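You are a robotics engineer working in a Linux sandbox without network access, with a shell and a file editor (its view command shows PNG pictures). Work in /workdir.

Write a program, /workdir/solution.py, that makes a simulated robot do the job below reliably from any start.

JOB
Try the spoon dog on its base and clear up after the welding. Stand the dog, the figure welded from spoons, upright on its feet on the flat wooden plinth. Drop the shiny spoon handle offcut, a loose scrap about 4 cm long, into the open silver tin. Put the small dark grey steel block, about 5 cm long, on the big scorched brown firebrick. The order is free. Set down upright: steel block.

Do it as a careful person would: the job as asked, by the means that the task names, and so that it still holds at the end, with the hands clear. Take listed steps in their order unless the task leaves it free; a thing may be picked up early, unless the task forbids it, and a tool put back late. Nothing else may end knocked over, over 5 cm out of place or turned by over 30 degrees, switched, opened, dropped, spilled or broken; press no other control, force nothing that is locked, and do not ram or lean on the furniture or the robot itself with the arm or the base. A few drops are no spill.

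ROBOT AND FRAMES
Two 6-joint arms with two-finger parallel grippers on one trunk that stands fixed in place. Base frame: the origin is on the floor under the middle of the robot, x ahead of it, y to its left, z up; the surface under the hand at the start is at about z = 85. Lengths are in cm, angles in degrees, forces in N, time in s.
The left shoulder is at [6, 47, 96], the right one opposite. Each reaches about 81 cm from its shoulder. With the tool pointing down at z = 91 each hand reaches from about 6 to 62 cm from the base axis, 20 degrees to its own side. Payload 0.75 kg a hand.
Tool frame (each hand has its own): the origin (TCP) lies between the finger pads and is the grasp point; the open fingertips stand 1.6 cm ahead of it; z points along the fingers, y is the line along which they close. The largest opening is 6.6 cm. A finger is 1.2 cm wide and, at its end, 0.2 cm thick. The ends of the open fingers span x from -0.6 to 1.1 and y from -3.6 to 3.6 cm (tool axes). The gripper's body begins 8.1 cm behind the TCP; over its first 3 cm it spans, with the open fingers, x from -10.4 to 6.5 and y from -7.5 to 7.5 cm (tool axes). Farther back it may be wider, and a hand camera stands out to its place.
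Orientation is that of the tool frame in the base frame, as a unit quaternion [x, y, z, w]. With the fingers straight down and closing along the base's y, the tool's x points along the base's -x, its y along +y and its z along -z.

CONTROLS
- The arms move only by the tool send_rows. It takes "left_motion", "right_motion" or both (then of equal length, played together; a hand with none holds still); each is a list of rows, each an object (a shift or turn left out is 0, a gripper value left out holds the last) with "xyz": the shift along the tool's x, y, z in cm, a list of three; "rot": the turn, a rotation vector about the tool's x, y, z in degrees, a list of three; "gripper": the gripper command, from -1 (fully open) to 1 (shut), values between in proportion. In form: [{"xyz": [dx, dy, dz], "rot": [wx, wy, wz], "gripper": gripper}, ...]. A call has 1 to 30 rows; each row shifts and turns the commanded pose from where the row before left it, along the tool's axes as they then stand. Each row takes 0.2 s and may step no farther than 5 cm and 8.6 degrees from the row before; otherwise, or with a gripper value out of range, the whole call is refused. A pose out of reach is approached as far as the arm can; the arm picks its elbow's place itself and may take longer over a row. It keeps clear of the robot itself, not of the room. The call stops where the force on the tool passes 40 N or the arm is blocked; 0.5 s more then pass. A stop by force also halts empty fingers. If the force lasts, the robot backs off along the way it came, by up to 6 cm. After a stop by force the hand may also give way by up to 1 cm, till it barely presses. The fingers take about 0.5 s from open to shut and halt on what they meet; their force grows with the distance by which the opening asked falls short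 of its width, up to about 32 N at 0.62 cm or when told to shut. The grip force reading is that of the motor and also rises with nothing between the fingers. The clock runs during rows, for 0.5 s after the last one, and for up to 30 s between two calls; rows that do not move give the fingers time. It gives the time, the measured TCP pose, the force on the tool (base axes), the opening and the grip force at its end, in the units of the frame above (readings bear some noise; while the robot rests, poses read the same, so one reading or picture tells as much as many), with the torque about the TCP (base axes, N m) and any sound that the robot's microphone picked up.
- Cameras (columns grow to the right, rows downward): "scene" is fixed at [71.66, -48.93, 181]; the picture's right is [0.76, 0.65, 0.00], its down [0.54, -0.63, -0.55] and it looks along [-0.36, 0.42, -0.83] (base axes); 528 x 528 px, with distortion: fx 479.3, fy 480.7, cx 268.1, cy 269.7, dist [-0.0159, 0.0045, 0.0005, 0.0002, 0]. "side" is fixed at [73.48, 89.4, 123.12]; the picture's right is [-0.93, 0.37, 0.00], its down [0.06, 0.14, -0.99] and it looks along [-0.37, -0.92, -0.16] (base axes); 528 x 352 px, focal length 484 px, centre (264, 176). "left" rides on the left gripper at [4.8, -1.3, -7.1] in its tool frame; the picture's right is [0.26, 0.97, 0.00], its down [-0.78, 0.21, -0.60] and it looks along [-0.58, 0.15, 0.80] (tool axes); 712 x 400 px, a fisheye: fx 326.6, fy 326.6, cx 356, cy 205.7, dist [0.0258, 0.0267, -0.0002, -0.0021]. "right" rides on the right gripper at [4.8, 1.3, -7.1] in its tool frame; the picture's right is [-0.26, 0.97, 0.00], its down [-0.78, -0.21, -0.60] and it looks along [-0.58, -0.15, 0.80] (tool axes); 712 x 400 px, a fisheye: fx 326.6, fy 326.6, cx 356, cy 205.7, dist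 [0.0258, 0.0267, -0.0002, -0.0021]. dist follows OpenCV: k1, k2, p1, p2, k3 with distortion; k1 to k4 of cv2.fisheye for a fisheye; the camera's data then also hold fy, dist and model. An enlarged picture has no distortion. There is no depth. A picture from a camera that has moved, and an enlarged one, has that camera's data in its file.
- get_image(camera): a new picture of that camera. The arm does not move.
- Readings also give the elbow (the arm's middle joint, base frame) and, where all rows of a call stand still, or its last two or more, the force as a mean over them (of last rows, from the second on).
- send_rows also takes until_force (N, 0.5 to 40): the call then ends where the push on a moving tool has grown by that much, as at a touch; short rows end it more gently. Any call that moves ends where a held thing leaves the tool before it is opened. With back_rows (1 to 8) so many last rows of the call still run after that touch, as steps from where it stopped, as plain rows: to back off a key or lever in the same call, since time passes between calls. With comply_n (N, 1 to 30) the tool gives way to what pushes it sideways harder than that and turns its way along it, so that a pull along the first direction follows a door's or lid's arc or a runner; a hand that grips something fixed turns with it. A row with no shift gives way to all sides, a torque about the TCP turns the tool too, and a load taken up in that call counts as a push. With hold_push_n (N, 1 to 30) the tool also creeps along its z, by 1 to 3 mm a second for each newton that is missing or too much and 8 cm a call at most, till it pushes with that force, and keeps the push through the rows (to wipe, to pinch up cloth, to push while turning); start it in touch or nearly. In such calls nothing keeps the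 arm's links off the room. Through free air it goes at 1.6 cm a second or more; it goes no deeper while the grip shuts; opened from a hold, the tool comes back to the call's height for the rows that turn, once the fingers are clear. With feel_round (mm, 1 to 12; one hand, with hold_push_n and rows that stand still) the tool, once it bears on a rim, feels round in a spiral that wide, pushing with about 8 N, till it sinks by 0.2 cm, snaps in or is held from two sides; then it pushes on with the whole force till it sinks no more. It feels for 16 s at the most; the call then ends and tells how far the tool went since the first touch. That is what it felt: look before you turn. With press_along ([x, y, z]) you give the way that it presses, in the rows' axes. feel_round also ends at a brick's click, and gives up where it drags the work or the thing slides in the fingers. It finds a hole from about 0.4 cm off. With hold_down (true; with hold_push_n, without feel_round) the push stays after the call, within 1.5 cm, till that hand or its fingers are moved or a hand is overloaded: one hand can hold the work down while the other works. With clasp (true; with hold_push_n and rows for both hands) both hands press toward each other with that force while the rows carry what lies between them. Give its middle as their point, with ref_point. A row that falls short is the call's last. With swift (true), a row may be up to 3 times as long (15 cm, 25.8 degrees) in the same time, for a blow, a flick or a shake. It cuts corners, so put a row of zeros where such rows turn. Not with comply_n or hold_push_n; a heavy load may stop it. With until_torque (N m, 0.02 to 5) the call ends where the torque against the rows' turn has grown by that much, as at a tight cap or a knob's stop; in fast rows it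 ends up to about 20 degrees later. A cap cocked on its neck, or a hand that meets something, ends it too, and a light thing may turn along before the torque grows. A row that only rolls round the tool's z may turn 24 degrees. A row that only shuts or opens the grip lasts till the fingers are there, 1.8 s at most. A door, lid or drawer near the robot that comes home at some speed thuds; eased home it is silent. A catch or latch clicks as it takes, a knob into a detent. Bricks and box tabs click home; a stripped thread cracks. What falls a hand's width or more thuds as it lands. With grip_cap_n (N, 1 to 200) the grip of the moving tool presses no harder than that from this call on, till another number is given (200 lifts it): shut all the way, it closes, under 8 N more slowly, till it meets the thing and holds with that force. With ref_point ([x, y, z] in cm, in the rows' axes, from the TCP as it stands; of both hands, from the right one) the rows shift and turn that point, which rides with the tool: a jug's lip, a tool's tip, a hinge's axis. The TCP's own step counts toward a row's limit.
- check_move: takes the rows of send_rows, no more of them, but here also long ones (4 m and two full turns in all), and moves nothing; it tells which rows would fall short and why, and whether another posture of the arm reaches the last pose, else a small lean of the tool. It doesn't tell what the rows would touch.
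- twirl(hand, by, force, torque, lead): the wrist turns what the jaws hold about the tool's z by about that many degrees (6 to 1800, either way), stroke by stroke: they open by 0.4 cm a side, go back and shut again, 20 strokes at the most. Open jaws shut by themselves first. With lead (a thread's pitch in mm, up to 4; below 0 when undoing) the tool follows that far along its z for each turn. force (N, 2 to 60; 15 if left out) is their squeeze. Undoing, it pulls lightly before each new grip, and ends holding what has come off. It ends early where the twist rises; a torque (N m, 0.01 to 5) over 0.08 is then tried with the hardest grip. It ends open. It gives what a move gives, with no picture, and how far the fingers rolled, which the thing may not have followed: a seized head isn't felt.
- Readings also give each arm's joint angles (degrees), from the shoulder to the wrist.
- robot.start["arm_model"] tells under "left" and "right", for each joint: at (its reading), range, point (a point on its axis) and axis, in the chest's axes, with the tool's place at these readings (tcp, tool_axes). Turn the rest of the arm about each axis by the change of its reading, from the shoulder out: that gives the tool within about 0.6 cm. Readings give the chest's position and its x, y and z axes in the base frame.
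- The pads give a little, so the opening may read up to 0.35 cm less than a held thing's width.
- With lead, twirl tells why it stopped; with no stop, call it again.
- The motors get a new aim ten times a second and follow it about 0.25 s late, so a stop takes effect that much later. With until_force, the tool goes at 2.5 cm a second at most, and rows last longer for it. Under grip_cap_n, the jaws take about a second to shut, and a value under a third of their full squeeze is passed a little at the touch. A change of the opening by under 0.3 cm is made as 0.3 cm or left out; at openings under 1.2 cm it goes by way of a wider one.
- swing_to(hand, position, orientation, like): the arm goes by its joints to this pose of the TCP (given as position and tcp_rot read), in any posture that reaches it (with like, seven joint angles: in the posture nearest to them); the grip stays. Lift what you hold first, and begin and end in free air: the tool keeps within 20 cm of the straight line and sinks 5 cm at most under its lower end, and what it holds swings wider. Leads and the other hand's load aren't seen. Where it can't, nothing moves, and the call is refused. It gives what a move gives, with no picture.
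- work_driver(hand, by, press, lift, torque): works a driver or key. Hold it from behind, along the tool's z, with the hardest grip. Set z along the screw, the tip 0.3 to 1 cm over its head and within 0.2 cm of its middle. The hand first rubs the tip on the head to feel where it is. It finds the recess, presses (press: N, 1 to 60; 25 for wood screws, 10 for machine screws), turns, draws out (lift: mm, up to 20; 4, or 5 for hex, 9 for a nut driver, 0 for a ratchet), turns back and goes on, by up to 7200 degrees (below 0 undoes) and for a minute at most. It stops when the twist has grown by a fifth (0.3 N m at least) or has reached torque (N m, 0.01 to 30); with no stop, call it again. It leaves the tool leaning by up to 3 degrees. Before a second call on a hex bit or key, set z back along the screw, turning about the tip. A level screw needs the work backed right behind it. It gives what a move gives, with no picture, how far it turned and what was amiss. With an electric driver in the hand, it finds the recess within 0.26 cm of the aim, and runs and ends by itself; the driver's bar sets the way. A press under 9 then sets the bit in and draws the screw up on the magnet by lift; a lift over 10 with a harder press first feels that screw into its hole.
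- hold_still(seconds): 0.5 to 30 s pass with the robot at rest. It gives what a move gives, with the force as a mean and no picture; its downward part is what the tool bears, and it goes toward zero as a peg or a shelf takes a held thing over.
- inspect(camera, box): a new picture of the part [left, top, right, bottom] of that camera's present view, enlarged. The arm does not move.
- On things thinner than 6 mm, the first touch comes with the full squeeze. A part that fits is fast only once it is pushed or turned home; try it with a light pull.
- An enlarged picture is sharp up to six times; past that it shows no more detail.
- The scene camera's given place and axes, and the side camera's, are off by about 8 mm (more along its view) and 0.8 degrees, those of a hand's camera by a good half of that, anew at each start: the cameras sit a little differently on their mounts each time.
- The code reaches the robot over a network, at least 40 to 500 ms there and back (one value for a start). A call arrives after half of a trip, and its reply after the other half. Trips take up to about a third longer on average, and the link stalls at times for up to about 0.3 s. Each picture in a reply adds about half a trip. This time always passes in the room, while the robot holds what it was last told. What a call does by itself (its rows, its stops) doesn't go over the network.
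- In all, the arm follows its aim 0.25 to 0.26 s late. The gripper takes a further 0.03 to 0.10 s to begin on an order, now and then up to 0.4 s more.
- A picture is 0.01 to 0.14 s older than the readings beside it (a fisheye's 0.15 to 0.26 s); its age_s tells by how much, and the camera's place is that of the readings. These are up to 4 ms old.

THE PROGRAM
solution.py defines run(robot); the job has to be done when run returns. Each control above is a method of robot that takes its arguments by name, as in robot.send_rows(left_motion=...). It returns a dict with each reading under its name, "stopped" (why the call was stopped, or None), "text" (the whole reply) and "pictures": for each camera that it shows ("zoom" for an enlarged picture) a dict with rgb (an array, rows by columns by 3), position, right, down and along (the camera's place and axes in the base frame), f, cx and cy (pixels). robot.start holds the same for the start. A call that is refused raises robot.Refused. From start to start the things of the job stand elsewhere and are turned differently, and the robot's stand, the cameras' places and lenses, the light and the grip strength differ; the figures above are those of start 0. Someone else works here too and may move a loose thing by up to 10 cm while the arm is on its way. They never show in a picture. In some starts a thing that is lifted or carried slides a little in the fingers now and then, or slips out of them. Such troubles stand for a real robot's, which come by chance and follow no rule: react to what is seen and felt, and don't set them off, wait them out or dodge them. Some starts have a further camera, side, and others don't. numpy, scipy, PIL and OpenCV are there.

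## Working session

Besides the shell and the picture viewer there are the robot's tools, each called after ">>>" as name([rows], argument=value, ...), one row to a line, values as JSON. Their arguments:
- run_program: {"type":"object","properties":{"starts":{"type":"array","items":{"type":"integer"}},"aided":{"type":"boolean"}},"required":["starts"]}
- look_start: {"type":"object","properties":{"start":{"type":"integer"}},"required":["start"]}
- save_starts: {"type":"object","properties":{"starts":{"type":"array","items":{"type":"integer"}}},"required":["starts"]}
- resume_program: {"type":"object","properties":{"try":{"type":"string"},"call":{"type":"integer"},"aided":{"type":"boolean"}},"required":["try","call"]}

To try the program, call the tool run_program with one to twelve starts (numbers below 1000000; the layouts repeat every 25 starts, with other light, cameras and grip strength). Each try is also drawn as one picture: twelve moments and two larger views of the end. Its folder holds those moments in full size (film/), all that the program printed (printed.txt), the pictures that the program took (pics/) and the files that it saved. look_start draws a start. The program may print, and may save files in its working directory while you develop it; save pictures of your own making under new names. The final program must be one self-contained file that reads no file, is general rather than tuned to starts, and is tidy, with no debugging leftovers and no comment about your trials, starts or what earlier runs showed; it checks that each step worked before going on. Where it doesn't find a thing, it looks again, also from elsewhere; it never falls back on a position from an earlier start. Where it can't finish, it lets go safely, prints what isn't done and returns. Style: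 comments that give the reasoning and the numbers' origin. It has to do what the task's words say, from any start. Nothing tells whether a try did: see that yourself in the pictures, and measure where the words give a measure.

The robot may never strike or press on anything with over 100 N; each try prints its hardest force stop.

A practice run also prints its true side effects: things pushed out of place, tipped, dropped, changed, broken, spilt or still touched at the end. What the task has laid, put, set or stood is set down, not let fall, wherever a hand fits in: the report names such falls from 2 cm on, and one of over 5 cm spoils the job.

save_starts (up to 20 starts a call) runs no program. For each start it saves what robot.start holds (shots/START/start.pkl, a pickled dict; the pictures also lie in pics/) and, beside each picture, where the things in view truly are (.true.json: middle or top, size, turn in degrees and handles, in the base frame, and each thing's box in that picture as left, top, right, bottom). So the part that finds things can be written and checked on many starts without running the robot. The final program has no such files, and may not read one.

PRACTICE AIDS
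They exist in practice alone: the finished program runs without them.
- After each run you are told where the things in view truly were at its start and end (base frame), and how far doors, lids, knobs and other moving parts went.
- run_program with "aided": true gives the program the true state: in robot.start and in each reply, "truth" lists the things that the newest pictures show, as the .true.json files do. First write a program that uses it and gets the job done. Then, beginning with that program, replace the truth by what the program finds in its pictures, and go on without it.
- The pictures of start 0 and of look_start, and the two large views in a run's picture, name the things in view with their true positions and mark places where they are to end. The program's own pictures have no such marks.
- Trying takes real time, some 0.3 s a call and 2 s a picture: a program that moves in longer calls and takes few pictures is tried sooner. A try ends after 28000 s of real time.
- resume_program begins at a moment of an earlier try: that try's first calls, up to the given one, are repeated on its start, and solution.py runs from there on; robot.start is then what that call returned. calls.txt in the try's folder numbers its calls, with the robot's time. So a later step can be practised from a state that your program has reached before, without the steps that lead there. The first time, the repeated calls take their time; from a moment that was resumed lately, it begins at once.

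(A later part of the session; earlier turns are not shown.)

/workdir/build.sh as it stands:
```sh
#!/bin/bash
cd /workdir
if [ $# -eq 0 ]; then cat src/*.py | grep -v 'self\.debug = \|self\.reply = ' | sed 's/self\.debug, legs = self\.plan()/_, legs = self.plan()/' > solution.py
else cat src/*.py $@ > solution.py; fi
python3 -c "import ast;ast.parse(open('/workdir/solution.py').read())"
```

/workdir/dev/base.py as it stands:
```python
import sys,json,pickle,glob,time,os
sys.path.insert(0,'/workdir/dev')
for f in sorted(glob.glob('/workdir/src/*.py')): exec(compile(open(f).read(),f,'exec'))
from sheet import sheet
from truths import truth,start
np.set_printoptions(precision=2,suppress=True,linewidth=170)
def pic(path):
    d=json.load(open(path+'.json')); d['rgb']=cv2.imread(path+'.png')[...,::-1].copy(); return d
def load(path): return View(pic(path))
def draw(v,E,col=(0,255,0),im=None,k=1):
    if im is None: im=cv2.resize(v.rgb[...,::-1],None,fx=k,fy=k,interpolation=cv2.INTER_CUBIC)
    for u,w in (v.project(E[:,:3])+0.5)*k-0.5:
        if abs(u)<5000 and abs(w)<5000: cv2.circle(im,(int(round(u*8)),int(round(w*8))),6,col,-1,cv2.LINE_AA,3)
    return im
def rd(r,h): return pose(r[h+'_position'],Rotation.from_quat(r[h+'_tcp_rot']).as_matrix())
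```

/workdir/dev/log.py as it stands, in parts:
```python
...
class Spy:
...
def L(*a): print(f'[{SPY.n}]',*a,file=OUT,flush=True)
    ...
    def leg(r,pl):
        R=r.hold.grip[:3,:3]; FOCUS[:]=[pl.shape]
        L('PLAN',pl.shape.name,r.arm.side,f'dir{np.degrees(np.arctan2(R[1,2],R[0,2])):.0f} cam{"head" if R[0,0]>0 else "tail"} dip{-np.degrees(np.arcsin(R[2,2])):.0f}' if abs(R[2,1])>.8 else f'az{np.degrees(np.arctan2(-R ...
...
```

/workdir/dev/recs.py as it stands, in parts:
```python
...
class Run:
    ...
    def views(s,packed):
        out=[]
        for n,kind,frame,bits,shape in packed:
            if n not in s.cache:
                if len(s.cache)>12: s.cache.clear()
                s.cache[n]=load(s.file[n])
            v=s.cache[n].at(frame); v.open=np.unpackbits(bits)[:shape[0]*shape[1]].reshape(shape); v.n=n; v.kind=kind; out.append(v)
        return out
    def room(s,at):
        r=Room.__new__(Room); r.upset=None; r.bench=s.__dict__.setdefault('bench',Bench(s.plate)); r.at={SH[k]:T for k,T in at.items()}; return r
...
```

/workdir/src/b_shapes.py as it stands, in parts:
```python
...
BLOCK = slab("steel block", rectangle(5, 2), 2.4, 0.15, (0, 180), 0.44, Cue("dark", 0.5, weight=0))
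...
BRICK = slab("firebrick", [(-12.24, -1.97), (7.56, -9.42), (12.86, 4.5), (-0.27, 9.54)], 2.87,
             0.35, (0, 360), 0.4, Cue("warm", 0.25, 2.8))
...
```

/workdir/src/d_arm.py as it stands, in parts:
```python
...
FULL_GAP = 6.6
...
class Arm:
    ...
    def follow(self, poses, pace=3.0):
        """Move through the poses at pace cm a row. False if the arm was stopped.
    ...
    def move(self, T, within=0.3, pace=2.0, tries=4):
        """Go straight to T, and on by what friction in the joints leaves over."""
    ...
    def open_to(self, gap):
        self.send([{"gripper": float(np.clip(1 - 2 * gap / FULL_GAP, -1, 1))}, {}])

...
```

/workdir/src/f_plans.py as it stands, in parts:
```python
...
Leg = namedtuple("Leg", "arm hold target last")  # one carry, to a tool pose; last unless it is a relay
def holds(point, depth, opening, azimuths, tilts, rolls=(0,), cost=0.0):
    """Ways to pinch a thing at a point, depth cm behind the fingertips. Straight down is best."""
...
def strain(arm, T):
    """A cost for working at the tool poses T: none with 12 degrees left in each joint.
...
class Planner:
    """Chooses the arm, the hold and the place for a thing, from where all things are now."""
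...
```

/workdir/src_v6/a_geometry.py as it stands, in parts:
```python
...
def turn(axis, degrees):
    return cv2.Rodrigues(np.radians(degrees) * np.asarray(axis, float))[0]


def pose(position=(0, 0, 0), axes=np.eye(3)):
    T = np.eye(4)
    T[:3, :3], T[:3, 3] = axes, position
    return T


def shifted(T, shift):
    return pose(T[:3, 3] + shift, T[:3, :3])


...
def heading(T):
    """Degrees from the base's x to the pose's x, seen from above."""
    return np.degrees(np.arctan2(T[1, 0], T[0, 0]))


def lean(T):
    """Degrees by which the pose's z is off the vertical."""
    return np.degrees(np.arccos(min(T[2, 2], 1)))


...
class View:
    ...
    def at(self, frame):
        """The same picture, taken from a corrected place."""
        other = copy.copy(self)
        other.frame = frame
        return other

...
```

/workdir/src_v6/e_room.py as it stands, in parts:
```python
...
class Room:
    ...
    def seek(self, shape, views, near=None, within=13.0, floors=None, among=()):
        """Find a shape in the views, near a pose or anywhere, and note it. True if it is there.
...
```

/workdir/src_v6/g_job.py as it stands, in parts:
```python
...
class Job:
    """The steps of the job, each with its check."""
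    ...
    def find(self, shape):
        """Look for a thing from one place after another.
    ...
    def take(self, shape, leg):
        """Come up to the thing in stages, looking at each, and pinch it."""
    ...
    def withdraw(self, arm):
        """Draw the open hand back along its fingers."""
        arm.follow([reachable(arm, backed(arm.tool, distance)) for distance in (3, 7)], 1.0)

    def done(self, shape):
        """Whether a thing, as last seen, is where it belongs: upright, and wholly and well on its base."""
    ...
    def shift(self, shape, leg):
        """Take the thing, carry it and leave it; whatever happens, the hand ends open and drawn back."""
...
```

```bash
cd /workdir/dev && cat exp11.py && cat log.py && cat recs.py
```

```text
# ---- dev: let the small things fall once on their way
_travel=Room.travel; DROPPED={DOG}
def travel(self,arm,B,held=None,grip=None):
    if held and held not in DROPPED:
        DROPPED.add(held); self.park(o for o in self.arms if o is not arm)
        rng=np.random.default_rng(int(abs(arm.tool[0,3])*1e4))
        _,way=self.route(arm,arm.tool,B,arm.gap,held,grip); k=max(2,int(len(way)*rng.uniform(.1,.7)))
        if held is BLOCK and rng.uniform()<.6:
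            k=3; O=way[k]@inverse(grip); O=shifted(O,1.5*Z)
            way[k-1]=max((O@pose(1.2*Z)@pose(axes=turn(X,a))@pose(-1.2*Z)@grip for a in(-50,50)),key=lambda T:min(arm.slack(T),10)+self.clearance(arm,T,5,self.obstacles(held)).min())
            way[k-2]=shifted(O@grip,0*Z)
        arm.follow(way[:k],1.5); arm.open_to(FULL_GAP if held is not OFFCUT else 2.5)
        if held is BLOCK: arm.follow([shifted(arm.tool,3*Z)],3)
        arm.shut(); L('SABOTAGE',held.name,k,len(way),arm.tool[:3,3],arm.gap); return False
    return _travel(self,arm,B,held,grip)
Room.travel=travel


# ---- dev logging
import pickle, time, traceback, sys
np.set_printoptions(precision=2,suppress=True,linewidth=200)
_run=run
NAMES={DOG:('spoon dog',180),BLOCK:('steel block',90),OFFCUT:('spoon handle offcut',180),PLINTH:('wooden plinth',0),BRICK:('scorched firebrick',90),TIN:('quench tin',0)}
class Spy:
    def __init__(s,robot): s.r=robot; s.start=robot.start; s.Refused=robot.Refused; s.n=0; s.truth={t['name']:t for t in robot.start.get('truth',[])}; s.t=0
    def __getattr__(s,name):
        def call(**k):
            r=getattr(s.r,name)(**k); s.n+=1; s.t=r.get('t',s.t)
            for t in r.get('truth') or []: s.truth[t['name']]=t
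            for p in (r.get('pictures') or {}).values(): p['n']=s.n
            if r.get('stopped') or 'out of reach' in r['text']: L('   STOP',[l[:150] for l in r['text'].split('\n') if 'reach' in l], r.get('stopped'))
            snd=[l for l in r['text'].split('\n') if 'sound' in l.lower() or 'heard' in l.lower() or 'thud' in l.lower()]
            if snd: L('   SOUND',snd,[k for k in r if 'sound' in k])
            return r
        return call
def L(*a): print(f'[{SPY.n}]',*a,file=OUT,flush=True)
def wrap(cls,name,after):
    f=getattr(cls,name)
    def g(*a,**k):
        r=f(*a,**k); after(r,*a,**k); return r
    setattr(cls,name,g)
def run(robot):
    global SPY,OUT
    SPY=Spy(robot); OUT=open('out.txt','w'); rec=[]; W=[np.eye(4)]
    def tr(shape):
        t=SPY.truth.get(NAMES[shape][0])
        return '' if not t else f"| true {apply(W[0],t['centre'])} yaw {(t['yaw']+NAMES[shape][1]+heading(W[0])+180)%360-180:.0f} tilt {t['tilt']}"
    def vi(r,v,p): v.n=p.get('n',0); v.kind='zoom' if not p.get('model') else 'hand'
    wrap(View,'__init__',vi)
    def pack(views): return [(v.n,v.kind,v.frame,np.packbits(v.open),v.open.shape) for v in views]
    def plate(r,room,views):
        L('plate',[round(m[0],2) for m in room.debug[:2]])
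        if r and 'welding plate' in SPY.truth:
            W[0]=room.bench.plate@inverse(pose(np.array(SPY.truth['welding plate']['centre'])+Z))
        rec.append(('plate',room.bench and room.bench.plate,W[0]))
    wrap(Room,'find_plate',plate)
    def seek(r,room,shape,views,near=None,*a,**k):
        m=room.debug; m=[(x[0],room.at[shape]) for x in m if np.allclose(facing(shape,x[1],room.at[shape]),room.at[shape]) or np.allclose(x[1],room.at[shape])]+m if r else m; T=m[0][1] if m else np.eye(4)
        other=max([s for s,U in m if np.linalg.norm((U-T)[:3,3])>1.5],default=0)
        moved=near is None or np.linalg.norm((T-near)[:3,3])>0.6
        if moved or not r or shape in FOCUS: L('  seek',shape.name,bool(r),round(m[0][0],2) if m else None,'2nd',round(other,2),T[:3,3],round(heading(T)),f'lean {lean(T):.0f}' if lean(T)>3 else '',tr(shape))
        rec.append(('seek',shape.name,pack(views),near,k.get('floors'),{s.name:T for s,T in room.at.items()},SPY.truth.get(NAMES[shape][0]),bool(r),m[:1]))
    FOCUS=[]
    wrap(Room,'seek',seek)
    def look(r,arm,bench):
        g,f=arm.debug; e=twist_between(g,f[0]) if f else None
        (not f or np.abs(e[:3]).max()>.25) and L(' look',arm.side,tuple(map(int,getattr(bench,'debug',(0,0)))),*((e[:3],np.degrees(e[3:]).round(1)) if f else ('NO FIX',)))
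    wrap(Arm,'look',look)
    wrap(Arm,'place',lambda r,arm,v,loc:isinstance(loc,partial) and L(' by dog',twist_between(arm.debug[0],arm.debug[1][0])[:3] if arm.debug[1] else 'NO DOG FIX'))
    wrap(Arm,'move',lambda r,arm,T,*a,**k:L(' move',r,'left',(inverse(arm.tool)@T)[:3,3],round(apart(arm.tool,T)[1],1)))
    wrap(Arm,'press',lambda r,arm,T,f:L(' press left',twist_between(arm.tool,T)[:3],'behind',(arm.read-arm.bearing)[:3,3],'gap',arm.gap,arm.reply[arm.side+'_force']))
    wrap(Arm,'relax',lambda r,arm:L(' relax',arm.tool[:3,3],arm.reply[arm.side+'_force']))
    wrap(Arm,'open_to',lambda r,arm,g:L(' open',arm.tool[:3,3]))
    wrap(Arm,'shut',lambda r,arm:L(' shut gap',arm.gap,arm.squeeze))
    wrap(Room,'travel',lambda r,room,arm,B,*a,**k:L('travel',arm.side,r,B[:3,3].round(),room.debug,'left',round(apart(arm.tool,B)[0],1),'gap',arm.gap))
    def inf(r,job,arm,shape,views):
        sc,before=job.debug; T=job.room.at[shape]; d=twist_between(np.eye(4),inverse(before)@T)
        L('  in fingers',round(sc,2),*((T[:3,3],'pitch',round(pitch(T),1),'roll',round(np.degrees(np.arcsin(T[2,1])),1),'chg',d[:3],np.degrees(d[3:]).round(1)) if r else ('NONE',)),tr(shape))
        rec.append(('fingers',shape.name,pack(views),arm.tool,before,T,SPY.truth.get(NAMES[shape][0])))
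    wrap(Job,'in_fingers',inf)
    def leg(r,pl):
        R=r.hold.grip[:3,:3]; FOCUS[:]=[pl.shape]
        L('PLAN',pl.shape.name,r.arm.side,f'dir{np.degrees(np.arctan2(R[1,2],R[0,2])):.0f} cam{"head" if R[0,0]>0 else "tail"} dip{-np.degrees(np.arcsin(R[2,2])):.0f}' if abs(R[2,1])>.8 else f'az{np.degrees(np.arctan2(-R[0,1],R[1,1])):.0f} roll{np.degrees(np.arcsin(R[2,1])):.0f} tilt{np.degrees(np.arctan2(-R[2,0],-R[2,2])):.0f}',f'cost {pl.debug:.1f}','last' if r.last else 'RELAY',r.target[:3,3])
    wrap(Planner,'leg',leg)
    wrap(Job,'order',lambda r,job:L('ORDER',[s.name for s in r]))
    wrap(Trouble,'__init__',lambda r,t,*a:L('TROUBLE',t))
    try: _run(SPY)
    except Exception: L(traceback.format_exc()); raise
    finally: pickle.dump(rec,open('rec.pkl','wb')); L('end t',SPY.t); OUT.close()
from base import *
SH={s.name:s for s in (DOG,BLOCK,OFFCUT,PLINTH,BRICK,TIN)}
OFFS={DOG:180,BLOCK:90,OFFCUT:180,PLINTH:0,BRICK:90,TIN:0}
class Run:
    def __init__(s,d):
        s.d=d if d.startswith('/') else '/workdir/runs/'+d
        s.rec=pickle.load(open(s.d+'/rec.pkl','rb'))
        calls=[int(l.split()[0]) for l in open(s.d+'/calls.txt') if l.split()[-1] in('get_image','inspect')]
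        files=sorted(f[:-4] for f in glob.glob(s.d+'/pics/*.png') if not os.path.basename(f).startswith('000'))
        files.sort(key=lambda f:int(os.path.basename(f).split('_')[0]))
        s.file=dict(zip(calls,files)); s.cache={}
        p=[r for r in s.rec if r[0]=='plate'][-1]; s.plate,s.W=p[1],p[2]
    def views(s,packed):
        out=[]
        for n,kind,frame,bits,shape in packed:
            if n not in s.cache:
                if len(s.cache)>12: s.cache.clear()
                s.cache[n]=load(s.file[n])
            v=s.cache[n].at(frame); v.open=np.unpackbits(bits)[:shape[0]*shape[1]].reshape(shape); v.n=n; v.kind=kind; out.append(v)
        return out
    def room(s,at):
        r=Room.__new__(Room); r.upset=None; r.bench=s.__dict__.setdefault('bench',Bench(s.plate)); r.at={SH[k]:T for k,T in at.items()}; return r
    def true(s,shape,t):
        c=apply(s.W,t['centre']); h={DOG:9.2,BLOCK:1.2,OFFCUT:.5,PLINTH:1.25,BRICK:1.45,TIN:5.75}[shape]
        return pose(c-h*Z,turn(Z,t['yaw']+OFFS[shape]+heading(s.W)))
```

```bash
cd /workdir
cat > dev/exp17.py <<'EOF'


# ---- dev: topple the block on the brick, its top away from the left arm; only the block is delivered
_deliver=Job.deliver; DONE=[]
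def deliver(self,shape):
    if shape is not BLOCK: return
    if not DONE:
        DONE.append(1); room=self.room; arm=room.arms[0]
        for _ in range(3):
            pl=Planner(room,BLOCK)
            bearing=np.degrees(np.arctan2(*(room.at[BRICK][:3,3]-arm.foot)[1::-1]))
            good=np.abs(np.cos(np.radians([heading(T)-bearing for T in pl.places])))<0.3
            pl.places,pl.costs=pl.places[good],pl.costs[good]
            try: self.shift(BLOCK,pl.leg())
            except Trouble as t:
                if isinstance(t,Lost): self.find(t.shape)
            if self.done(BLOCK): break
        T=room.at[BLOCK]
        hold=min(holds((0,0,1.5),0.8,FULL_GAP,(90,270),(-52,52)),key=lambda h:strain(arm,T@h.grip))
        self.take(BLOCK,Leg(arm,hold,None,False))
        out=np.sign((T@hold.grip)[:3,2]@T[:3,1])
        P=T@pose(out*Y)@pose(axes=turn(X,-out*52))@pose(-out*Y)
        arm.follow([shifted(arm.tool,1*Z),shifted(P@hold.grip,1*Z)],1); arm.move(shifted(P@hold.grip,.2*Z)); arm.open_to(FULL_GAP); self.withdraw(arm)
        L('SABOTAGE'); self.find(BLOCK)
    return _deliver(self,shape)
Job.deliver=deliver
Job.order=lambda self:[BLOCK]
EOF
./build.sh dev/log.py dev/exp17.py
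```

```text
(no output)
```

>>> run_program(starts=[25,21,17,11], aided=true)

```text
start 25: the program ran to its end; ended at 271 s after 124 calls; force stops 0; side effects: none; picture: runs/056_start25/film.png
truly, at the start (base frame, cm): spoon dog middle [43.6, -12.2, 96.2], turned -152.0 degrees; wooden plinth middle [40.0, -33.6, 88.2], turned -172.0 degrees; spoon handle offcut middle [30.4, 9.5, 87.5], turned -112.0 degrees; quench tin middle [72.0, -18.6, 90.7], turned 3.0 degrees; steel block middle [25.6, -5.9, 88.2], turned -11.0 degrees; scorched firebrick middle [41.9, 6.8, 88.5], turned -90.0 degrees; bent spoon leg middle [32.9, 36.7, 91.1], turned -80.0 degrees; teaspoon middle [31.5, 51.0, 85.4], turned -90.0 degrees; welding plate middle [38.7, -15.3, 86.0], turned -90.0 degrees; teaspoon middle [39.9, 48.5, 85.4], turned -93.0 degrees; bent spoon leg middle [37.6, 29.5, 91.1], turned -110.0 degrees; teaspoon middle [44.7, 48.0, 85.4], turned -86.0 degrees; spoon handle middle [34.2, 62.5, 85.4], turned to 0.0 degrees (shut 0.0, open 90.0); spoon handle middle [39.2, 61.5, 85.4], turned to 0.0 degrees (shut 0.0, open 90.0); spoon handle middle [44.8, 61.5, 85.4], turned to 0.0 degrees (shut 0.0, open 90.0); earth clamp lever middle [26.3, 20.0, 89.8], turned to -1.0 degrees (shut 0.0, open 22.0)
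truly, at the end (base frame, cm): spoon dog middle [43.6, -12.2, 96.2], turned -152.0 degrees; wooden plinth middle [40.0, -33.6, 88.2], turned -172.0 degrees; spoon handle offcut middle [30.4, 9.5, 87.5], turned -112.0 degrees; quench tin middle [72.0, -18.6, 90.7], turned 3.0 degrees; steel block middle [43.5, 7.1, 91.1], turned 89.0 degrees; scorched firebrick middle [41.9, 6.8, 88.5], turned -90.0 degrees; teaspoon middle [31.5, 51.0, 85.4], turned -90.0 degrees; bent spoon leg middle [32.9, 36.7, 91.1], turned -80.0 degrees; teaspoon middle [39.9, 48.5, 85.4], turned -93.0 degrees; spoon handle middle [34.2, 62.5, 85.4], turned to 0.0 degrees (shut 0.0, open 90.0); bent spoon leg middle [37.6, 29.5, 91.1], turned -110.0 degrees; spoon handle middle [39.2, 61.5, 85.4], turned to 0.0 degrees (shut 0.0, open 90.0); teaspoon middle [44.7, 48.0, 85.4], turned -86.0 degrees; earth clamp lever middle [26.3, 20.0, 89.8], turned to -1.0 degrees (shut 0.0, open 22.0); spoon handle middle [44.8, 61.5, 85.4], turned to 0.0 degrees (shut 0.0, open 90.0); tablespoon middle [34.0, 73.4, 85.5], turned -89.0 degrees
truly, parts that move: spoon handle turns from 0 (shut) to 90 (open) degrees: 0 at the start, 0 to 0 on the way, 0 at the end; spoon handle turns from 0 (shut) to 90 (open) degrees: 0 at the start, 0 to 0 on the way, 0 at the end; spoon handle turns from 0 (shut) to 90 (open) degrees: 0 at the start, 0 to 0 on the way, 0 at the end; earth clamp lever turns from 0 (shut) to 22 (open) degrees: -1 at the start, -1 to -1 on the way, -1 at the end; lamp head turns from 0 (shut) to 60 (open) degrees: 0 at the start, 0 to 0 on the way, 0 at the end; top bench drawer slides from 0 (shut) to 380 (open) mm: 0 at the start, 0 to 0 on the way, 0 at the end; tape hook slides from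 0 (shut) to 70 (open) mm: -0 at the start, -0 to -0 on the way, -0 at the end
spoon dog to the plinth: NOT done
steel block to the firebrick: done
offcut to the tin: NOT done

start 21: the program ran to its end; ended at 272 s after 134 calls; force stops 0; side effects: none; picture: runs/056_start21/film.png
truly, at the start (base frame, cm): spoon dog middle [43.6, -12.2, 96.2], turned -152.0 degrees; wooden plinth middle [39.7, -32.3, 88.2], turned 172.0 degrees; spoon handle offcut middle [30.4, 9.5, 87.5], turned -112.0 degrees; quench tin middle [73.0, -19.1, 90.7], turned -56.0 degrees; steel block middle [27.5, -6.8, 88.2], turned 17.0 degrees; scorched firebrick middle [41.9, 6.8, 88.5], turned -90.0 degrees; earth clamp lever middle [26.3, 20.0, 89.8], turned to -1.0 degrees (shut 0.0, open 22.0); welding plate middle [38.8, -15.3, 86.0], turned -90.0 degrees; earth clamp middle [26.3, 19.6, 86.2], turned -90.0 degrees; bent spoon leg middle [37.6, 29.5, 91.1], turned -110.0 degrees; bent spoon leg middle [32.9, 36.7, 91.1], turned -80.0 degrees; pliers middle [49.8, 26.1, 85.8], turned 90.0 degrees
truly, at the end (base frame, cm): spoon dog middle [43.6, -12.2, 96.2], turned -152.0 degrees; wooden plinth middle [39.7, -32.3, 88.2], turned 172.0 degrees; spoon handle offcut middle [30.4, 9.5, 87.5], turned -112.0 degrees; quench tin middle [73.0, -19.1, 90.7], turned -56.0 degrees; steel block middle [44.5, 7.7, 91.1], turned 100.0 degrees; scorched firebrick middle [41.9, 6.8, 88.5], turned -90.0 degrees; bent spoon leg middle [32.9, 36.7, 91.1], turned -80.0 degrees; teaspoon middle [31.5, 51.0, 85.4], turned -90.0 degrees; teaspoon middle [39.9, 48.5, 85.4], turned -93.0 degrees; spoon handle middle [34.1, 62.5, 85.4], turned to 0.0 degrees (shut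 0.0, open 90.0); bent spoon leg middle [37.6, 29.5, 91.1], turned -110.0 degrees; spoon handle middle [39.2, 61.5, 85.4], turned to 0.0 degrees (shut 0.0, open 90.0); teaspoon middle [44.6, 48.0, 85.4], turned -86.0 degrees; earth clamp lever middle [26.3, 20.0, 89.8], turned to -1.0 degrees (shut 0.0, open 22.0); spoon handle middle [44.8, 61.5, 85.4], turned to 0.0 degrees (shut 0.0, open 90.0); earth clamp middle [26.3, 19.6, 86.2], turned -90.0 degrees
truly, parts that move: earth clamp lever turns from 0 (shut) to 22 (open) degrees: -1 at the start, -1 to -1 on the way, -1 at the end; spoon handle turns from 0 (shut) to 90 (open) degrees: 0 at the start, 0 to 0 on the way, 0 at the end; spoon handle turns from 0 (shut) to 90 (open) degrees: 0 at the start, 0 to 0 on the way, 0 at the end; lamp head turns from 0 (shut) to 60 (open) degrees: 0 at the start, 0 to 0 on the way, 0 at the end; lamp arm turns from 0 (shut) to 35 (open) degrees: 0 at the start, 0 to 0 on the way, 0 at the end; top bench drawer slides from 0 (shut) to 380 (open) mm: 0 at the start, 0 to 0 on the way, 0 at the end; tape hook slides from 0 (shut) to 70 (open) mm: -0 at the start, -0 to -0 on the way, -0 at the end; spoon handle turns from 0 (shut) to 90 (open) degrees: 0 at the start, 0 to 0 on the way, 0 at the end
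spoon dog to the plinth: NOT done
steel block to the firebrick: done
offcut to the tin: NOT done

start 17: the program ran to its end; ended at 126 s after 70 calls; force stops 0; side effects: none; picture: runs/056_start17/film.png
truly, at the start (base frame, cm): spoon dog middle [48.6, -17.2, 96.2], turned -152.0 degrees; wooden plinth middle [44.1, -40.0, 88.2], turned 7.0 degrees; spoon handle offcut middle [35.4, 4.5, 87.5], turned -112.0 degrees; quench tin middle [72.0, -27.9, 90.7], turned 87.0 degrees; steel block middle [29.8, -6.6, 88.2], turned 152.0 degrees; scorched firebrick middle [46.9, 1.8, 88.5], turned -90.0 degrees; teaspoon middle [36.5, 45.9, 85.4], turned -90.0 degrees; bent spoon leg middle [37.9, 31.7, 91.1], turned -80.0 degrees; welding plate middle [43.7, -20.3, 86.0], turned -90.0 degrees; spoon handle middle [39.2, 57.5, 85.4], turned to 0.0 degrees (shut 0.0, open 90.0); teaspoon middle [44.9, 43.5, 85.4], turned -93.0 degrees; spoon handle middle [44.2, 56.5, 85.4], turned to 0.0 degrees (shut 0.0, open 90.0); teaspoon middle [49.7, 43.0, 85.4], turned -86.0 degrees; spoon handle middle [49.8, 56.5, 85.4], turned to 0.0 degrees (shut 0.0, open 90.0); bent spoon leg middle [42.6, 24.5, 91.1], turned -110.0 degrees; tablespoon middle [39.0, 68.4, 85.5], turned -89.0 degrees
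truly, at the end (base frame, cm): spoon dog middle [48.6, -17.2, 96.2], turned -152.0 degrees; wooden plinth middle [44.1, -40.0, 88.2], turned 7.0 degrees; spoon handle offcut middle [35.4, 4.5, 87.5], turned -112.0 degrees; quench tin middle [72.0, -27.9, 90.7], turned 87.0 degrees; steel block middle [48.1, 1.8, 91.1], turned 112.0 degrees; scorched firebrick middle [46.9, 1.8, 88.5], turned -90.0 degrees; teaspoon middle [36.5, 45.9, 85.4], turned -90.0 degrees; bent spoon leg middle [37.9, 31.7, 91.1], turned -80.0 degrees; spoon handle middle [39.2, 57.5, 85.4], turned to 0.0 degrees (shut 0.0, open 90.0); teaspoon middle [44.9, 43.5, 85.4], turned -93.0 degrees; spoon handle middle [44.2, 56.5, 85.4], turned to 0.0 degrees (shut 0.0, open 90.0); teaspoon middle [49.7, 43.0, 85.4], turned -86.0 degrees; bent spoon leg middle [42.6, 24.5, 91.1], turned -110.0 degrees; tablespoon middle [39.0, 68.4, 85.5], turned -89.0 degrees; spoon handle middle [49.8, 56.5, 85.4], turned to 0.0 degrees (shut 0.0, open 90.0); earth clamp lever middle [31.3, 15.0, 89.8], turned to -1.0 degrees (shut 0.0, open 22.0)
truly, parts that move: spoon handle turns from 0 (shut) to 90 (open) degrees: 0 at the start, 0 to 0 on the way, 0 at the end; spoon handle turns from 0 (shut) to 90 (open) degrees: 0 at the start, 0 to 0 on the way, 0 at the end; spoon handle turns from 0 (shut) to 90 (open) degrees: 0 at the start, 0 to 0 on the way, 0 at the end; earth clamp lever turns from 0 (shut) to 22 (open) degrees: -1 at the start, -1 to -1 on the way, -1 at the end; lamp head turns from 0 (shut) to 60 (open) degrees: 0 at the start, 0 to 0 on the way, 0 at the end; spoon handle turns from 0 (shut) to 90 (open) degrees: 0 at the start, 0 to 0 on the way, 0 at the end; top bench drawer slides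 from 0 (shut) to 380 (open) mm: 0 at the start, 0 to 0 on the way, 0 at the end
the hand was stopped near the steel block
spoon dog to the plinth: NOT done
steel block to the firebrick: done
offcut to the tin: NOT done

start 11: the program ran to its end; ended at 208 s after 115 calls; force stops 0; side effects: none; picture: runs/056_start11/film.png
truly, at the start (base frame, cm): spoon dog middle [43.6, 17.8, 96.2], turned -152.0 degrees; wooden plinth middle [37.9, -2.4, 88.2], turned 3.0 degrees; spoon handle offcut middle [30.4, 39.5, 87.5], turned -112.0 degrees; quench tin middle [75.3, 24.2, 90.7], turned 86.0 degrees; steel block middle [27.4, 18.6, 88.2], turned 9.0 degrees; scorched firebrick middle [41.9, 36.8, 88.5], turned -90.0 degrees; lamp arm middle [51.0, -50.4, 120.1], turned to 0.0 degrees (shut 0.0, open 35.0); earth clamp lever middle [26.3, 50.0, 89.8], turned to -1.0 degrees (shut 0.0, open 22.0); earth clamp middle [26.3, 49.6, 86.2], turned -90.0 degrees; bent spoon leg middle [37.6, 59.5, 91.1], turned -110.0 degrees; lamp button middle [48.6, -51.2, 86.6], slid to -0.0 (shut 0.0, open 0.4); lamp head middle [23.8, -36.7, 149.3], turned to 0.0 degrees (shut 0.0, open 60.0); welding plate middle [38.8, 14.7, 86.0], turned -90.0 degrees; bent spoon leg middle [32.9, 66.7, 91.1], turned -80.0 degrees; pliers middle [49.8, 56.1, 85.8], turned 90.0 degrees; broken firebrick middle [59.9, 51.0, 86.5], turned -90.0 degrees
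truly, at the end (base frame, cm): spoon dog middle [43.6, 17.8, 96.2], turned -152.0 degrees; wooden plinth middle [37.9, -2.4, 88.2], turned 3.0 degrees; spoon handle offcut middle [30.4, 39.5, 87.5], turned -112.0 degrees; quench tin middle [75.3, 24.2, 90.7], turned 86.0 degrees; steel block middle [41.9, 37.1, 91.1], turned -45.0 degrees; scorched firebrick middle [41.9, 36.8, 88.5], turned -90.0 degrees; earth clamp lever middle [26.3, 50.0, 89.8], turned to -1.0 degrees (shut 0.0, open 22.0); earth clamp middle [26.3, 49.6, 86.2], turned -90.0 degrees; lamp arm middle [51.0, -50.4, 120.1], turned to 0.0 degrees (shut 0.0, open 35.0); bent spoon leg middle [37.6, 59.5, 91.1], turned -110.0 degrees; bent spoon leg middle [32.9, 66.7, 91.1], turned -80.0 degrees; lamp head middle [23.8, -36.7, 149.3], turned to 0.0 degrees (shut 0.0, open 60.0); lamp button middle [48.6, -51.2, 86.6], slid to -0.0 (shut 0.0, open 0.4); pliers middle [49.8, 56.1, 85.8], turned 90.0 degrees; welding plate middle [38.8, 14.7, 86.0], turned -90.0 degrees
truly, parts that move: lamp arm turns from 0 (shut) to 35 (open) degrees: 0 at the start, 0 to 0 on the way, 0 at the end; earth clamp lever turns from 0 (shut) to 22 (open) degrees: -1 at the start, -1 to -1 on the way, -1 at the end; lamp button slides from 0 (shut) to 4 (open) mm: -0 at the start, -0 to -0 on the way, -0 at the end; lamp head turns from 0 (shut) to 60 (open) degrees: 0 at the start, 0 to 0 on the way, 0 at the end; top bench drawer slides from 0 (shut) to 380 (open) mm: 0 at the start, 0 to 0 on the way, 0 at the end
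spoon dog to the plinth: NOT done
steel block to the firebrick: done
offcut to the tin: NOT done
```

```bash
cd /workdir/runs && for n in 25 21 17 11; do echo == $n; grep -E "PLAN|SABOT|TROUBLE|STOP|SOUND|seek steel" 056_start$n/out.txt | cut -c1-190 | awk '!/seek/ || NR%2==0' ; done
```

```text
== 25
[14] PLAN steel block left az180 roll0 tilt15 cost 3.2 last [45.17  6.18 92.26]
[21]   seek steel block True 0.6 2nd 0.29 [26.94 -7.24 86.99] 79  | true [26.88 -7.19 88.2 ] yaw 79 tilt 0
[41]   seek steel block True 0.8 2nd 0.23 [45.03  6.04 89.87] -150  | true [45.1  6.  91.1] yaw -150 tilt 0
[52] SABOTAGE
[62]   seek steel block True 0.7 2nd 0.7 [45.57  4.93 90.94] -150 lean 90 | true [46.2   3.89 90.9 ] yaw -41 tilt 90
[62] PLAN steel block left az90 roll0 tilt125 cost 13.6 RELAY [41.18  7.58 92.03]
[66]   seek steel block True 0.82 2nd 0.82 [45.58  4.94 90.93] -150 lean 90 | true [46.2   3.89 90.9 ] yaw -41 tilt 90
[85]   seek steel block True 0.76 2nd 0.3 [42.45  7.8  90.9 ] 133 lean 90 | true [41.6  7.  90.9] yaw -50 tilt 90
[85] PLAN steel block left az90 roll0 tilt60 cost 4.6 last [45.02  6.07 92.41]
[89]   seek steel block True 0.73 2nd 0.21 [42.53  7.82 90.94] 132 lean 91 | true [41.6  7.  90.9] yaw -50 tilt 90
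[109]   seek steel block True 0.78 2nd 0.25 [44.82  5.78 89.89] 180  | true [44.8  5.8 91.1] yaw 179 tilt 0
[124]   seek steel block True 0.77 2nd 0.27 [44.79  5.84 89.87] 180  | true [44.8  5.8 91.1] yaw 179 tilt 0
== 21
[13] PLAN steel block left az180 roll0 tilt30 cost 3.5 last [44.6   6.81 92.28]
[20]   seek steel block True 0.74 2nd 0.36 [28.31 -7.29 87.  ] 107  | true [28.18 -7.29 88.2 ] yaw 107 tilt 0
[41]   seek steel block True 0.78 2nd 0.46 [44.7   6.57 89.87] -150  | true [44.69  6.58 91.1 ] yaw -149 tilt 0
[54] SABOTAGE
[63]   seek steel block True 0.26 2nd 0.37 [44.51  6.45 89.86] -151  | true [45.58  4.47 90.9 ] yaw -41 tilt 90
[70] PLAN steel block left az90 roll0 tilt120 cost 13.8 RELAY [40.72  8.23 92.05]
[77]   seek steel block True 0.8 2nd 0.8 [45.08  5.54 90.91] -150 lean 90 | true [45.58  4.47 90.9 ] yaw -41 tilt 90
[102] PLAN steel block left az-90 roll-0 tilt-45 cost 4.7 last [44.66  7.26 92.13]
[111]   seek steel block True 0.79 2nd 0.26 [42.8   9.45 90.86] 133 lean 90 | true [41.91  8.7  90.9 ] yaw -52 tilt 90
[134]   seek steel block True 0.73 2nd 0.26 [45.33  7.08 89.87] -170  | true [45.3   7.07 91.1 ] yaw -170 tilt 0
== 17
[13] PLAN steel block right az-0 roll0 tilt30 cost 3.7 last [49.41  1.72 92.28]
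[21]   seek steel block True 0.64 2nd 0.25 [32.   -7.14 86.98] 62  | true [31.91 -7.14 88.2 ] yaw -119 tilt 0
[42]   seek steel block True 0.77 2nd 0.23 [49.56  2.   89.9 ] 44  | true [49.6   1.99 91.1 ] yaw -137 tilt 0
[56]    STOP ['left hand out of reach, approached as far as the arm can: row 2 (row 2: joint 6 at its end (1 is at the shoulder); short by 0.2 cm and 6.0 degrees)'] None
[56] TROUBLE the hand was stopped near the steel block
[64]   seek steel block True 0.77 2nd 0.29 [50.22  1.07 89.87] 21  | true [50.29  1.08 91.1 ] yaw -159 tilt 0
== 11
[13] PLAN steel block left az-0 roll0 tilt-15 cost 3.9 last [44.26 38.94 92.06]
[20]   seek steel block True 0.63 2nd 0.23 [27.84 19.49 86.98] 99  | true [27.73 19.5  88.2 ] yaw 99 tilt 0
[43]   seek steel block True 0.79 2nd 0.32 [44.48 38.37 89.91] 74  | true [44.41 38.32 91.1 ] yaw 74 tilt 0
[69] SABOTAGE
[79]   seek steel block True 0.68 2nd 0.68 [45.29 38.39 90.96] -107 lean 90 | true [46.31 38.02 90.9 ] yaw 136 tilt 90
[79] PLAN steel block left az90 roll0 tilt75 cost 6.1 last [42.45 38.51 92.29]
[83]   seek steel block True 0.71 2nd 0.71 [45.23 38.42 90.95] -107 lean 90 | true [46.31 38.02 90.9 ] yaw 136 tilt 90
[102]   seek steel block True 0.74 2nd 0.36 [42.22 38.11 89.87] -134  | true [42.21 38.02 91.1 ] yaw 45 tilt 0
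[115]   seek steel block True 0.74 2nd 0.26 [42.23 38.1  89.87] -134  | true [42.21 38.02 91.1 ] yaw 45 tilt 0
```

```bash
cd /workdir/dev && cat > q68.py <<'EOF'
from recs import *
runs=sorted(d for d in glob.glob('/workdir/runs/0[3-5]*_start*') if os.path.exists(d+'/rec.pkl'))[::-1][int(sys.argv[1])::2]
t00=time.time()
for d in runs:
    if time.time()-t00>500: break
    try: r=Run(d)
    except Exception: continue
    recs=[x for x in r.rec if x[0]=='seek' and x[1]=='steel block' and x[3] is not None and x[3][2,3]>89 and lean(x[3])<5 and x[6]]
    if not recs: continue
    out=[]
    for x in [recs[0]]+recs[1:][-1:]:
        _,_,packed,near,floors,at,tr,ok,m=x
        room=r.room(at); room.first=[]; room.at[BLOCK]=near; room.upset=BLOCK
        try: views=r.views(packed)
        except Exception: continue
        res=room.seek(BLOCK,views,near,floors=floors)
        up=max([s for s,T in room.debug if lean(T)<5],default=0); side=max([s for s,T in room.debug if lean(T)>45],default=0)
        out.append(f"{'hand' if any(v.kind=='hand' for v in views) else 'zoom'} up {up:.2f} side {side:.2f} tilt {tr['tilt']}{' <<<' if (lean(room.at[BLOCK])>45)!=(tr['tilt']>45) else ''}")
    print(os.path.basename(d),' | '.join(out),flush=True)
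EOF
(OMP_NUM_THREADS=1 python3 -u q68.py 0 > /tmp/a0.txt 2>&1 & OMP_NUM_THREADS=1 python3 -u q68.py 1 > /tmp/a1.txt 2>&1; wait); cat /tmp/a0.txt /tmp/a1.txt
```

```text
056_start25 hand up 0.80 side 0.61 tilt 0 | zoom up 0.77 side 0.63 tilt 0
056_start17 hand up 0.70 side 0.32 tilt 0 | zoom up 0.77 side 0.53 tilt 0
044_start244 hand up 0.71 side 0.42 tilt 0 | zoom up 0.67 side 0.46 tilt 0
044_start239 hand up 0.60 side 0.47 tilt 0 | zoom up 0.74 side 0.42 tilt 0
044_start235 hand up 0.74 side 0.44 tilt 0 | zoom up 0.78 side 0.54 tilt 0
043_start244 hand up 0.78 side 0.58 tilt 0 | zoom up 0.78 side 0.62 tilt 0
043_start236 hand up 0.79 side 0.47 tilt 0 | zoom up 0.74 side 0.52 tilt 0
043_start230 hand up 0.72 side 0.41 tilt 0 | zoom up 0.76 side 0.42 tilt 0
039_start244 hand up 0.71 side 0.41 tilt 0 | zoom up 0.80 side 0.68 tilt 0
039_start229 hand up 0.80 side 0.57 tilt 0 | zoom up 0.78 side 0.65 tilt 0
039_start227 hand up 0.78 side 0.55 tilt 0 | zoom up 0.80 side 0.57 tilt 0
038_start248 zoom up 0.75 side 0.45 tilt 0 | zoom up 0.75 side 0.56 tilt 0
038_start243 hand up 0.75 side 0.35 tilt 0 | zoom up 0.73 side 0.28 tilt 0
038_start237 hand up 0.76 side 0.35 tilt 0 | zoom up 0.68 side 0.41 tilt 0
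038_start233 hand up 0.69 side 0.26 tilt 0 | zoom up 0.75 side 0.39 tilt 0
037_start1004 
033_start1009 hand up 0.76 side 0.44 tilt 0 | zoom up 0.72 side 0.32 tilt 0
031_start222 hand up 0.75 side 0.48 tilt 0 | zoom up 0.64 side 0.32 tilt 0
031_start219 hand up 0.75 side 0.42 tilt 0 | zoom up 0.86 side 0.78 tilt 0
031_start217 hand up 0.67 side 0.52 tilt 0 | zoom up 0.80 side 0.64 tilt 0
031_start211 hand up 0.69 side 0.45 tilt 0 | zoom up 0.66 side 0.39 tilt 0
030_start214 hand up 0.73 side 0.45 tilt 0 | zoom up 0.74 side 0.45 tilt 0
030_start206 hand up 0.70 side 0.45 tilt 0 | zoom up 0.67 side 0.40 tilt 0
030_start203 hand up 0.74 side 0.55 tilt 0 | zoom up 0.81 side 0.71 tilt 0
056_start21 hand up 0.75 side 0.44 tilt 0 | zoom up 0.73 side 0.37 tilt 0
056_start11 hand up 0.80 side 0.59 tilt 0 | zoom up 0.74 side 0.67 tilt 0
044_start240 hand up 0.77 side 0.20 tilt 0 | zoom up 0.80 side 0.73 tilt 0
044_start238 hand up 0.72 side 0.52 tilt 0 | zoom up 0.73 side 0.61 tilt 0
044_start232 hand up 0.73 side 0.52 tilt 0 | zoom up 0.80 side 0.56 tilt 0
043_start239 hand up 0.32 side 0.30 tilt 0 | zoom up 0.59 side 0.43 tilt 0
043_start231 hand up 0.71 side 0.51 tilt 0 | zoom up 0.79 side 0.59 tilt 0
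043_start226 hand up 0.78 side 0.45 tilt 0 | zoom up 0.76 side 0.52 tilt 0
039_start230 hand up 0.78 side 0.60 tilt 0 | zoom up 0.78 side 0.57 tilt 0
039_start228 hand up 0.71 side 0.51 tilt 0 | zoom up 0.72 side 0.51 tilt 0
039_start226 hand up 0.73 side 0.55 tilt 0 | zoom up 0.74 side 0.53 tilt 0
038_start244 hand up 0.72 side 0.44 tilt 0 | zoom up 0.81 side 0.70 tilt 0
038_start241 hand up 0.73 side 0.51 tilt 0 | zoom up 0.79 side 0.69 tilt 0
038_start234 hand up 0.76 side 0.49 tilt 0 | zoom up 0.73 side 0.48 tilt 0
038_start225 hand up 0.74 side 0.52 tilt 0 | zoom up 0.83 side 0.59 tilt 0
036_start1004 
033_start1004 hand up 0.72 side 0.45 tilt 0 | zoom up 0.70 side 0.41 tilt 0
031_start221 hand up 0.61 side 0.28 tilt 0 | zoom up 0.77 side 0.52 tilt 0
031_start218 hand up 0.72 side 0.50 tilt 0 | zoom up 0.72 side 0.59 tilt 0
031_start215 hand up 0.74 side 0.42 tilt 0 | zoom up 0.85 side 0.63 tilt 0
031_start210 hand up 0.75 side 0.51 tilt 0 | zoom up 0.79 side 0.70 tilt 0
030_start211 hand up 0.66 side 0.47 tilt 0 | zoom up 0.64 side 0.36 tilt 0
030_start209 hand up 0.74 side 0.53 tilt 0 | zoom up 0.77 side 0.55 tilt 0
030_start204 hand up 0.80 side 0.64 tilt 0 | zoom up 0.78 side 0.67 tilt 0
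030_start202 hand up 0.79 side 0.58 tilt 0 | zoom up 0.78 side 0.27 tilt 0
```

```bash
cd /workdir/dev && sed -e "s/'steel block'/'spoon dog'/; s/BLOCK/DOG/g; s/lean(T)>45/lean(T)>20/; s/(lean(room.at\[DOG\])>45)!=(tr\['tilt'\]>45)/(lean(room.at[DOG])>20)!=(tr['tilt']>20)/; s/for x in \[recs\[0\]\]+recs\[1:\]\[-1:\]/for x in [recs[0]]/; s/0\[3-5\]/0[2-5]/; s/out.append(f\"/out.append(f\"{ok} {time.time()-t0:.0f}s /; s/res=room.seek/t0=time.time(); res=room.seek/" q68.py > q69.py; (OMP_NUM_THREADS=1 python3 -u q69.py 0 > /tmp/a0.txt 2>&1 & OMP_NUM_THREADS=1 python3 -u q69.py 1 > /tmp/a1.txt 2>&1; wait); cat /tmp/a0.txt /tmp/a1.txt | grep up
```

```text
044_start244 True 2s hand up 0.61 side 0.28 tilt 0
044_start239 True 2s hand up 0.66 side 0.28 tilt 0
044_start235 True 2s hand up 0.53 side 0.31 tilt 0
043_start244 True 2s hand up 0.60 side 0.29 tilt 0
043_start236 True 2s hand up 0.57 side 0.32 tilt 0
043_start230 True 2s hand up 0.62 side 0.23 tilt 0
039_start244 False 2s hand up 0.13 side 0.38 tilt 47
039_start229 True 2s hand up 0.62 side 0.24 tilt 0
039_start227 True 2s hand up 0.68 side 0.28 tilt 0
038_start248 True 2s hand up 0.61 side 0.37 tilt 0
038_start243 True 2s hand up 0.70 side 0.25 tilt 0
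038_start237 True 2s hand up 0.64 side 0.33 tilt 0
038_start233 True 2s hand up 0.63 side 0.34 tilt 0
033_start1009 True 2s hand up 0.62 side 0.22 tilt 0
031_start222 True 2s hand up 0.57 side 0.30 tilt 0
031_start219 True 2s hand up 0.56 side 0.32 tilt 0
031_start217 True 2s hand up 0.60 side 0.33 tilt 0
031_start211 True 2s hand up 0.56 side 0.22 tilt 0
030_start214 True 2s hand up 0.65 side 0.28 tilt 0
030_start210 True 2s hand up 0.57 side 0.34 tilt 0
030_start206 True 2s hand up 0.62 side 0.27 tilt 0
030_start203 True 2s hand up 0.67 side 0.21 tilt 0
029_start8 True 1s hand up 0.58 side 0.30 tilt 0
029_start13 True 2s hand up 0.70 side 0.26 tilt 0
029_start0 True 2s hand up 0.59 side 0.23 tilt 0
028_start7 True 9s zoom up 0.24 side 0.42 tilt 117
028_start0 True 2s hand up 0.61 side 0.33 tilt 0
027_start119 True 1s hand up 0.59 side 0.33 tilt 0
027_start108 True 2s hand up 0.66 side 0.22 tilt 0
027_start101 True 2s hand up 0.65 side 0.30 tilt 0
026_start122 True 2s hand up 0.59 side 0.39 tilt 0
026_start119 True 1s hand up 0.60 side 0.32 tilt 0
026_start116 True 1s hand up 0.69 side 0.30 tilt 0
026_start113 True 2s hand up 0.65 side 0.28 tilt 0
026_start110 True 1s hand up 0.59 side 0.40 tilt 0
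026_start104 True 1s hand up 0.49 side 0.27 tilt 0
025_start6 True 1s hand up 0.61 side 0.24 tilt 0
025_start21 True 1s hand up 0.62 side 0.29 tilt 0
025_start17 True 1s hand up 0.55 side 0.31 tilt 0
025_start11 True 1s hand up 0.55 side 0.36 tilt 0
024_start7 True 1s hand up 0.58 side 0.36 tilt 0
024_start0 True 1s hand up 0.62 side 0.35 tilt 0
020_start8 False 10s hand up 0.13 side 0.46 tilt 90
020_start1 True 2s hand up 0.61 side 0.29 tilt 0
044_start240 True 2s hand up 0.59 side 0.25 tilt 0
044_start238 True 2s hand up 0.57 side 0.28 tilt 0
044_start232 True 2s hand up 0.53 side 0.29 tilt 0
043_start239 True 2s hand up 0.46 side 0.28 tilt 0
043_start231 True 2s hand up 0.64 side 0.28 tilt 0
043_start226 True 2s hand up 0.59 side 0.25 tilt 0
039_start230 True 2s hand up 0.63 side 0.23 tilt 0
039_start228 True 2s hand up 0.55 side 0.31 tilt 0
039_start226 False 2s hand up 0.20 side 0.59 tilt 41
038_start244 True 2s hand up 0.62 side 0.32 tilt 0
038_start241 True 2s hand up 0.57 side 0.38 tilt 0
038_start234 True 2s hand up 0.54 side 0.23 tilt 0
038_start225 True 2s hand up 0.67 side 0.18 tilt 0
033_start1004 True 2s hand up 0.61 side 0.32 tilt 0
031_start221 True 2s hand up 0.66 side 0.26 tilt 0
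031_start218 True 2s hand up 0.58 side 0.20 tilt 0
031_start215 True 2s hand up 0.68 side 0.33 tilt 0
031_start210 True 2s hand up 0.59 side 0.34 tilt 0
030_start211 False 9s zoom up 0.17 side 0.27 tilt 54 <<<
030_start209 True 2s hand up 0.56 side 0.23 tilt 0
030_start204 True 2s hand up 0.64 side 0.29 tilt 0
030_start202 True 1s hand up 0.66 side 0.20 tilt 0
029_start15 True 2s hand up 0.62 side 0.27 tilt 0
029_start1 True 2s hand up 0.59 side 0.27 tilt 0
028_start8 True 1s hand up 0.60 side 0.28 tilt 0
028_start1 False 2s hand up 0.12 side 0.19 tilt 72 <<<
027_start124 True 1s hand up 0.62 side 0.24 tilt 0
027_start112 True 2s hand up 0.66 side 0.21 tilt 0
027_start103 True 2s hand up 0.63 side 0.25 tilt 0
026_start123 True 2s hand up 0.58 side 0.32 tilt 0
026_start120 True 2s hand up 0.50 side 0.20 tilt 0
026_start118 True 1s hand up 0.59 side 0.31 tilt 0
026_start115 True 2s hand up 0.61 side 0.39 tilt 0
026_start112 True 1s hand up 0.66 side 0.18 tilt 0
026_start105 True 1s hand up 0.62 side 0.28 tilt 0
025_start9 True 1s hand up 0.61 side 0.40 tilt 0
025_start3 True 1s hand up 0.62 side 0.30 tilt 0
025_start2 True 1s hand up 0.61 side 0.38 tilt 0
025_start14 True 2s hand up 0.58 side 0.29 tilt 0
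024_start8 True 1s hand up 0.57 side 0.25 tilt 0
024_start1 True 2s hand up 0.63 side 0.27 tilt 0
023_start4 True 1s hand up 0.65 side 0.34 tilt 0
020_start13 True 2s hand up 0.66 side 0.25 tilt 0
```

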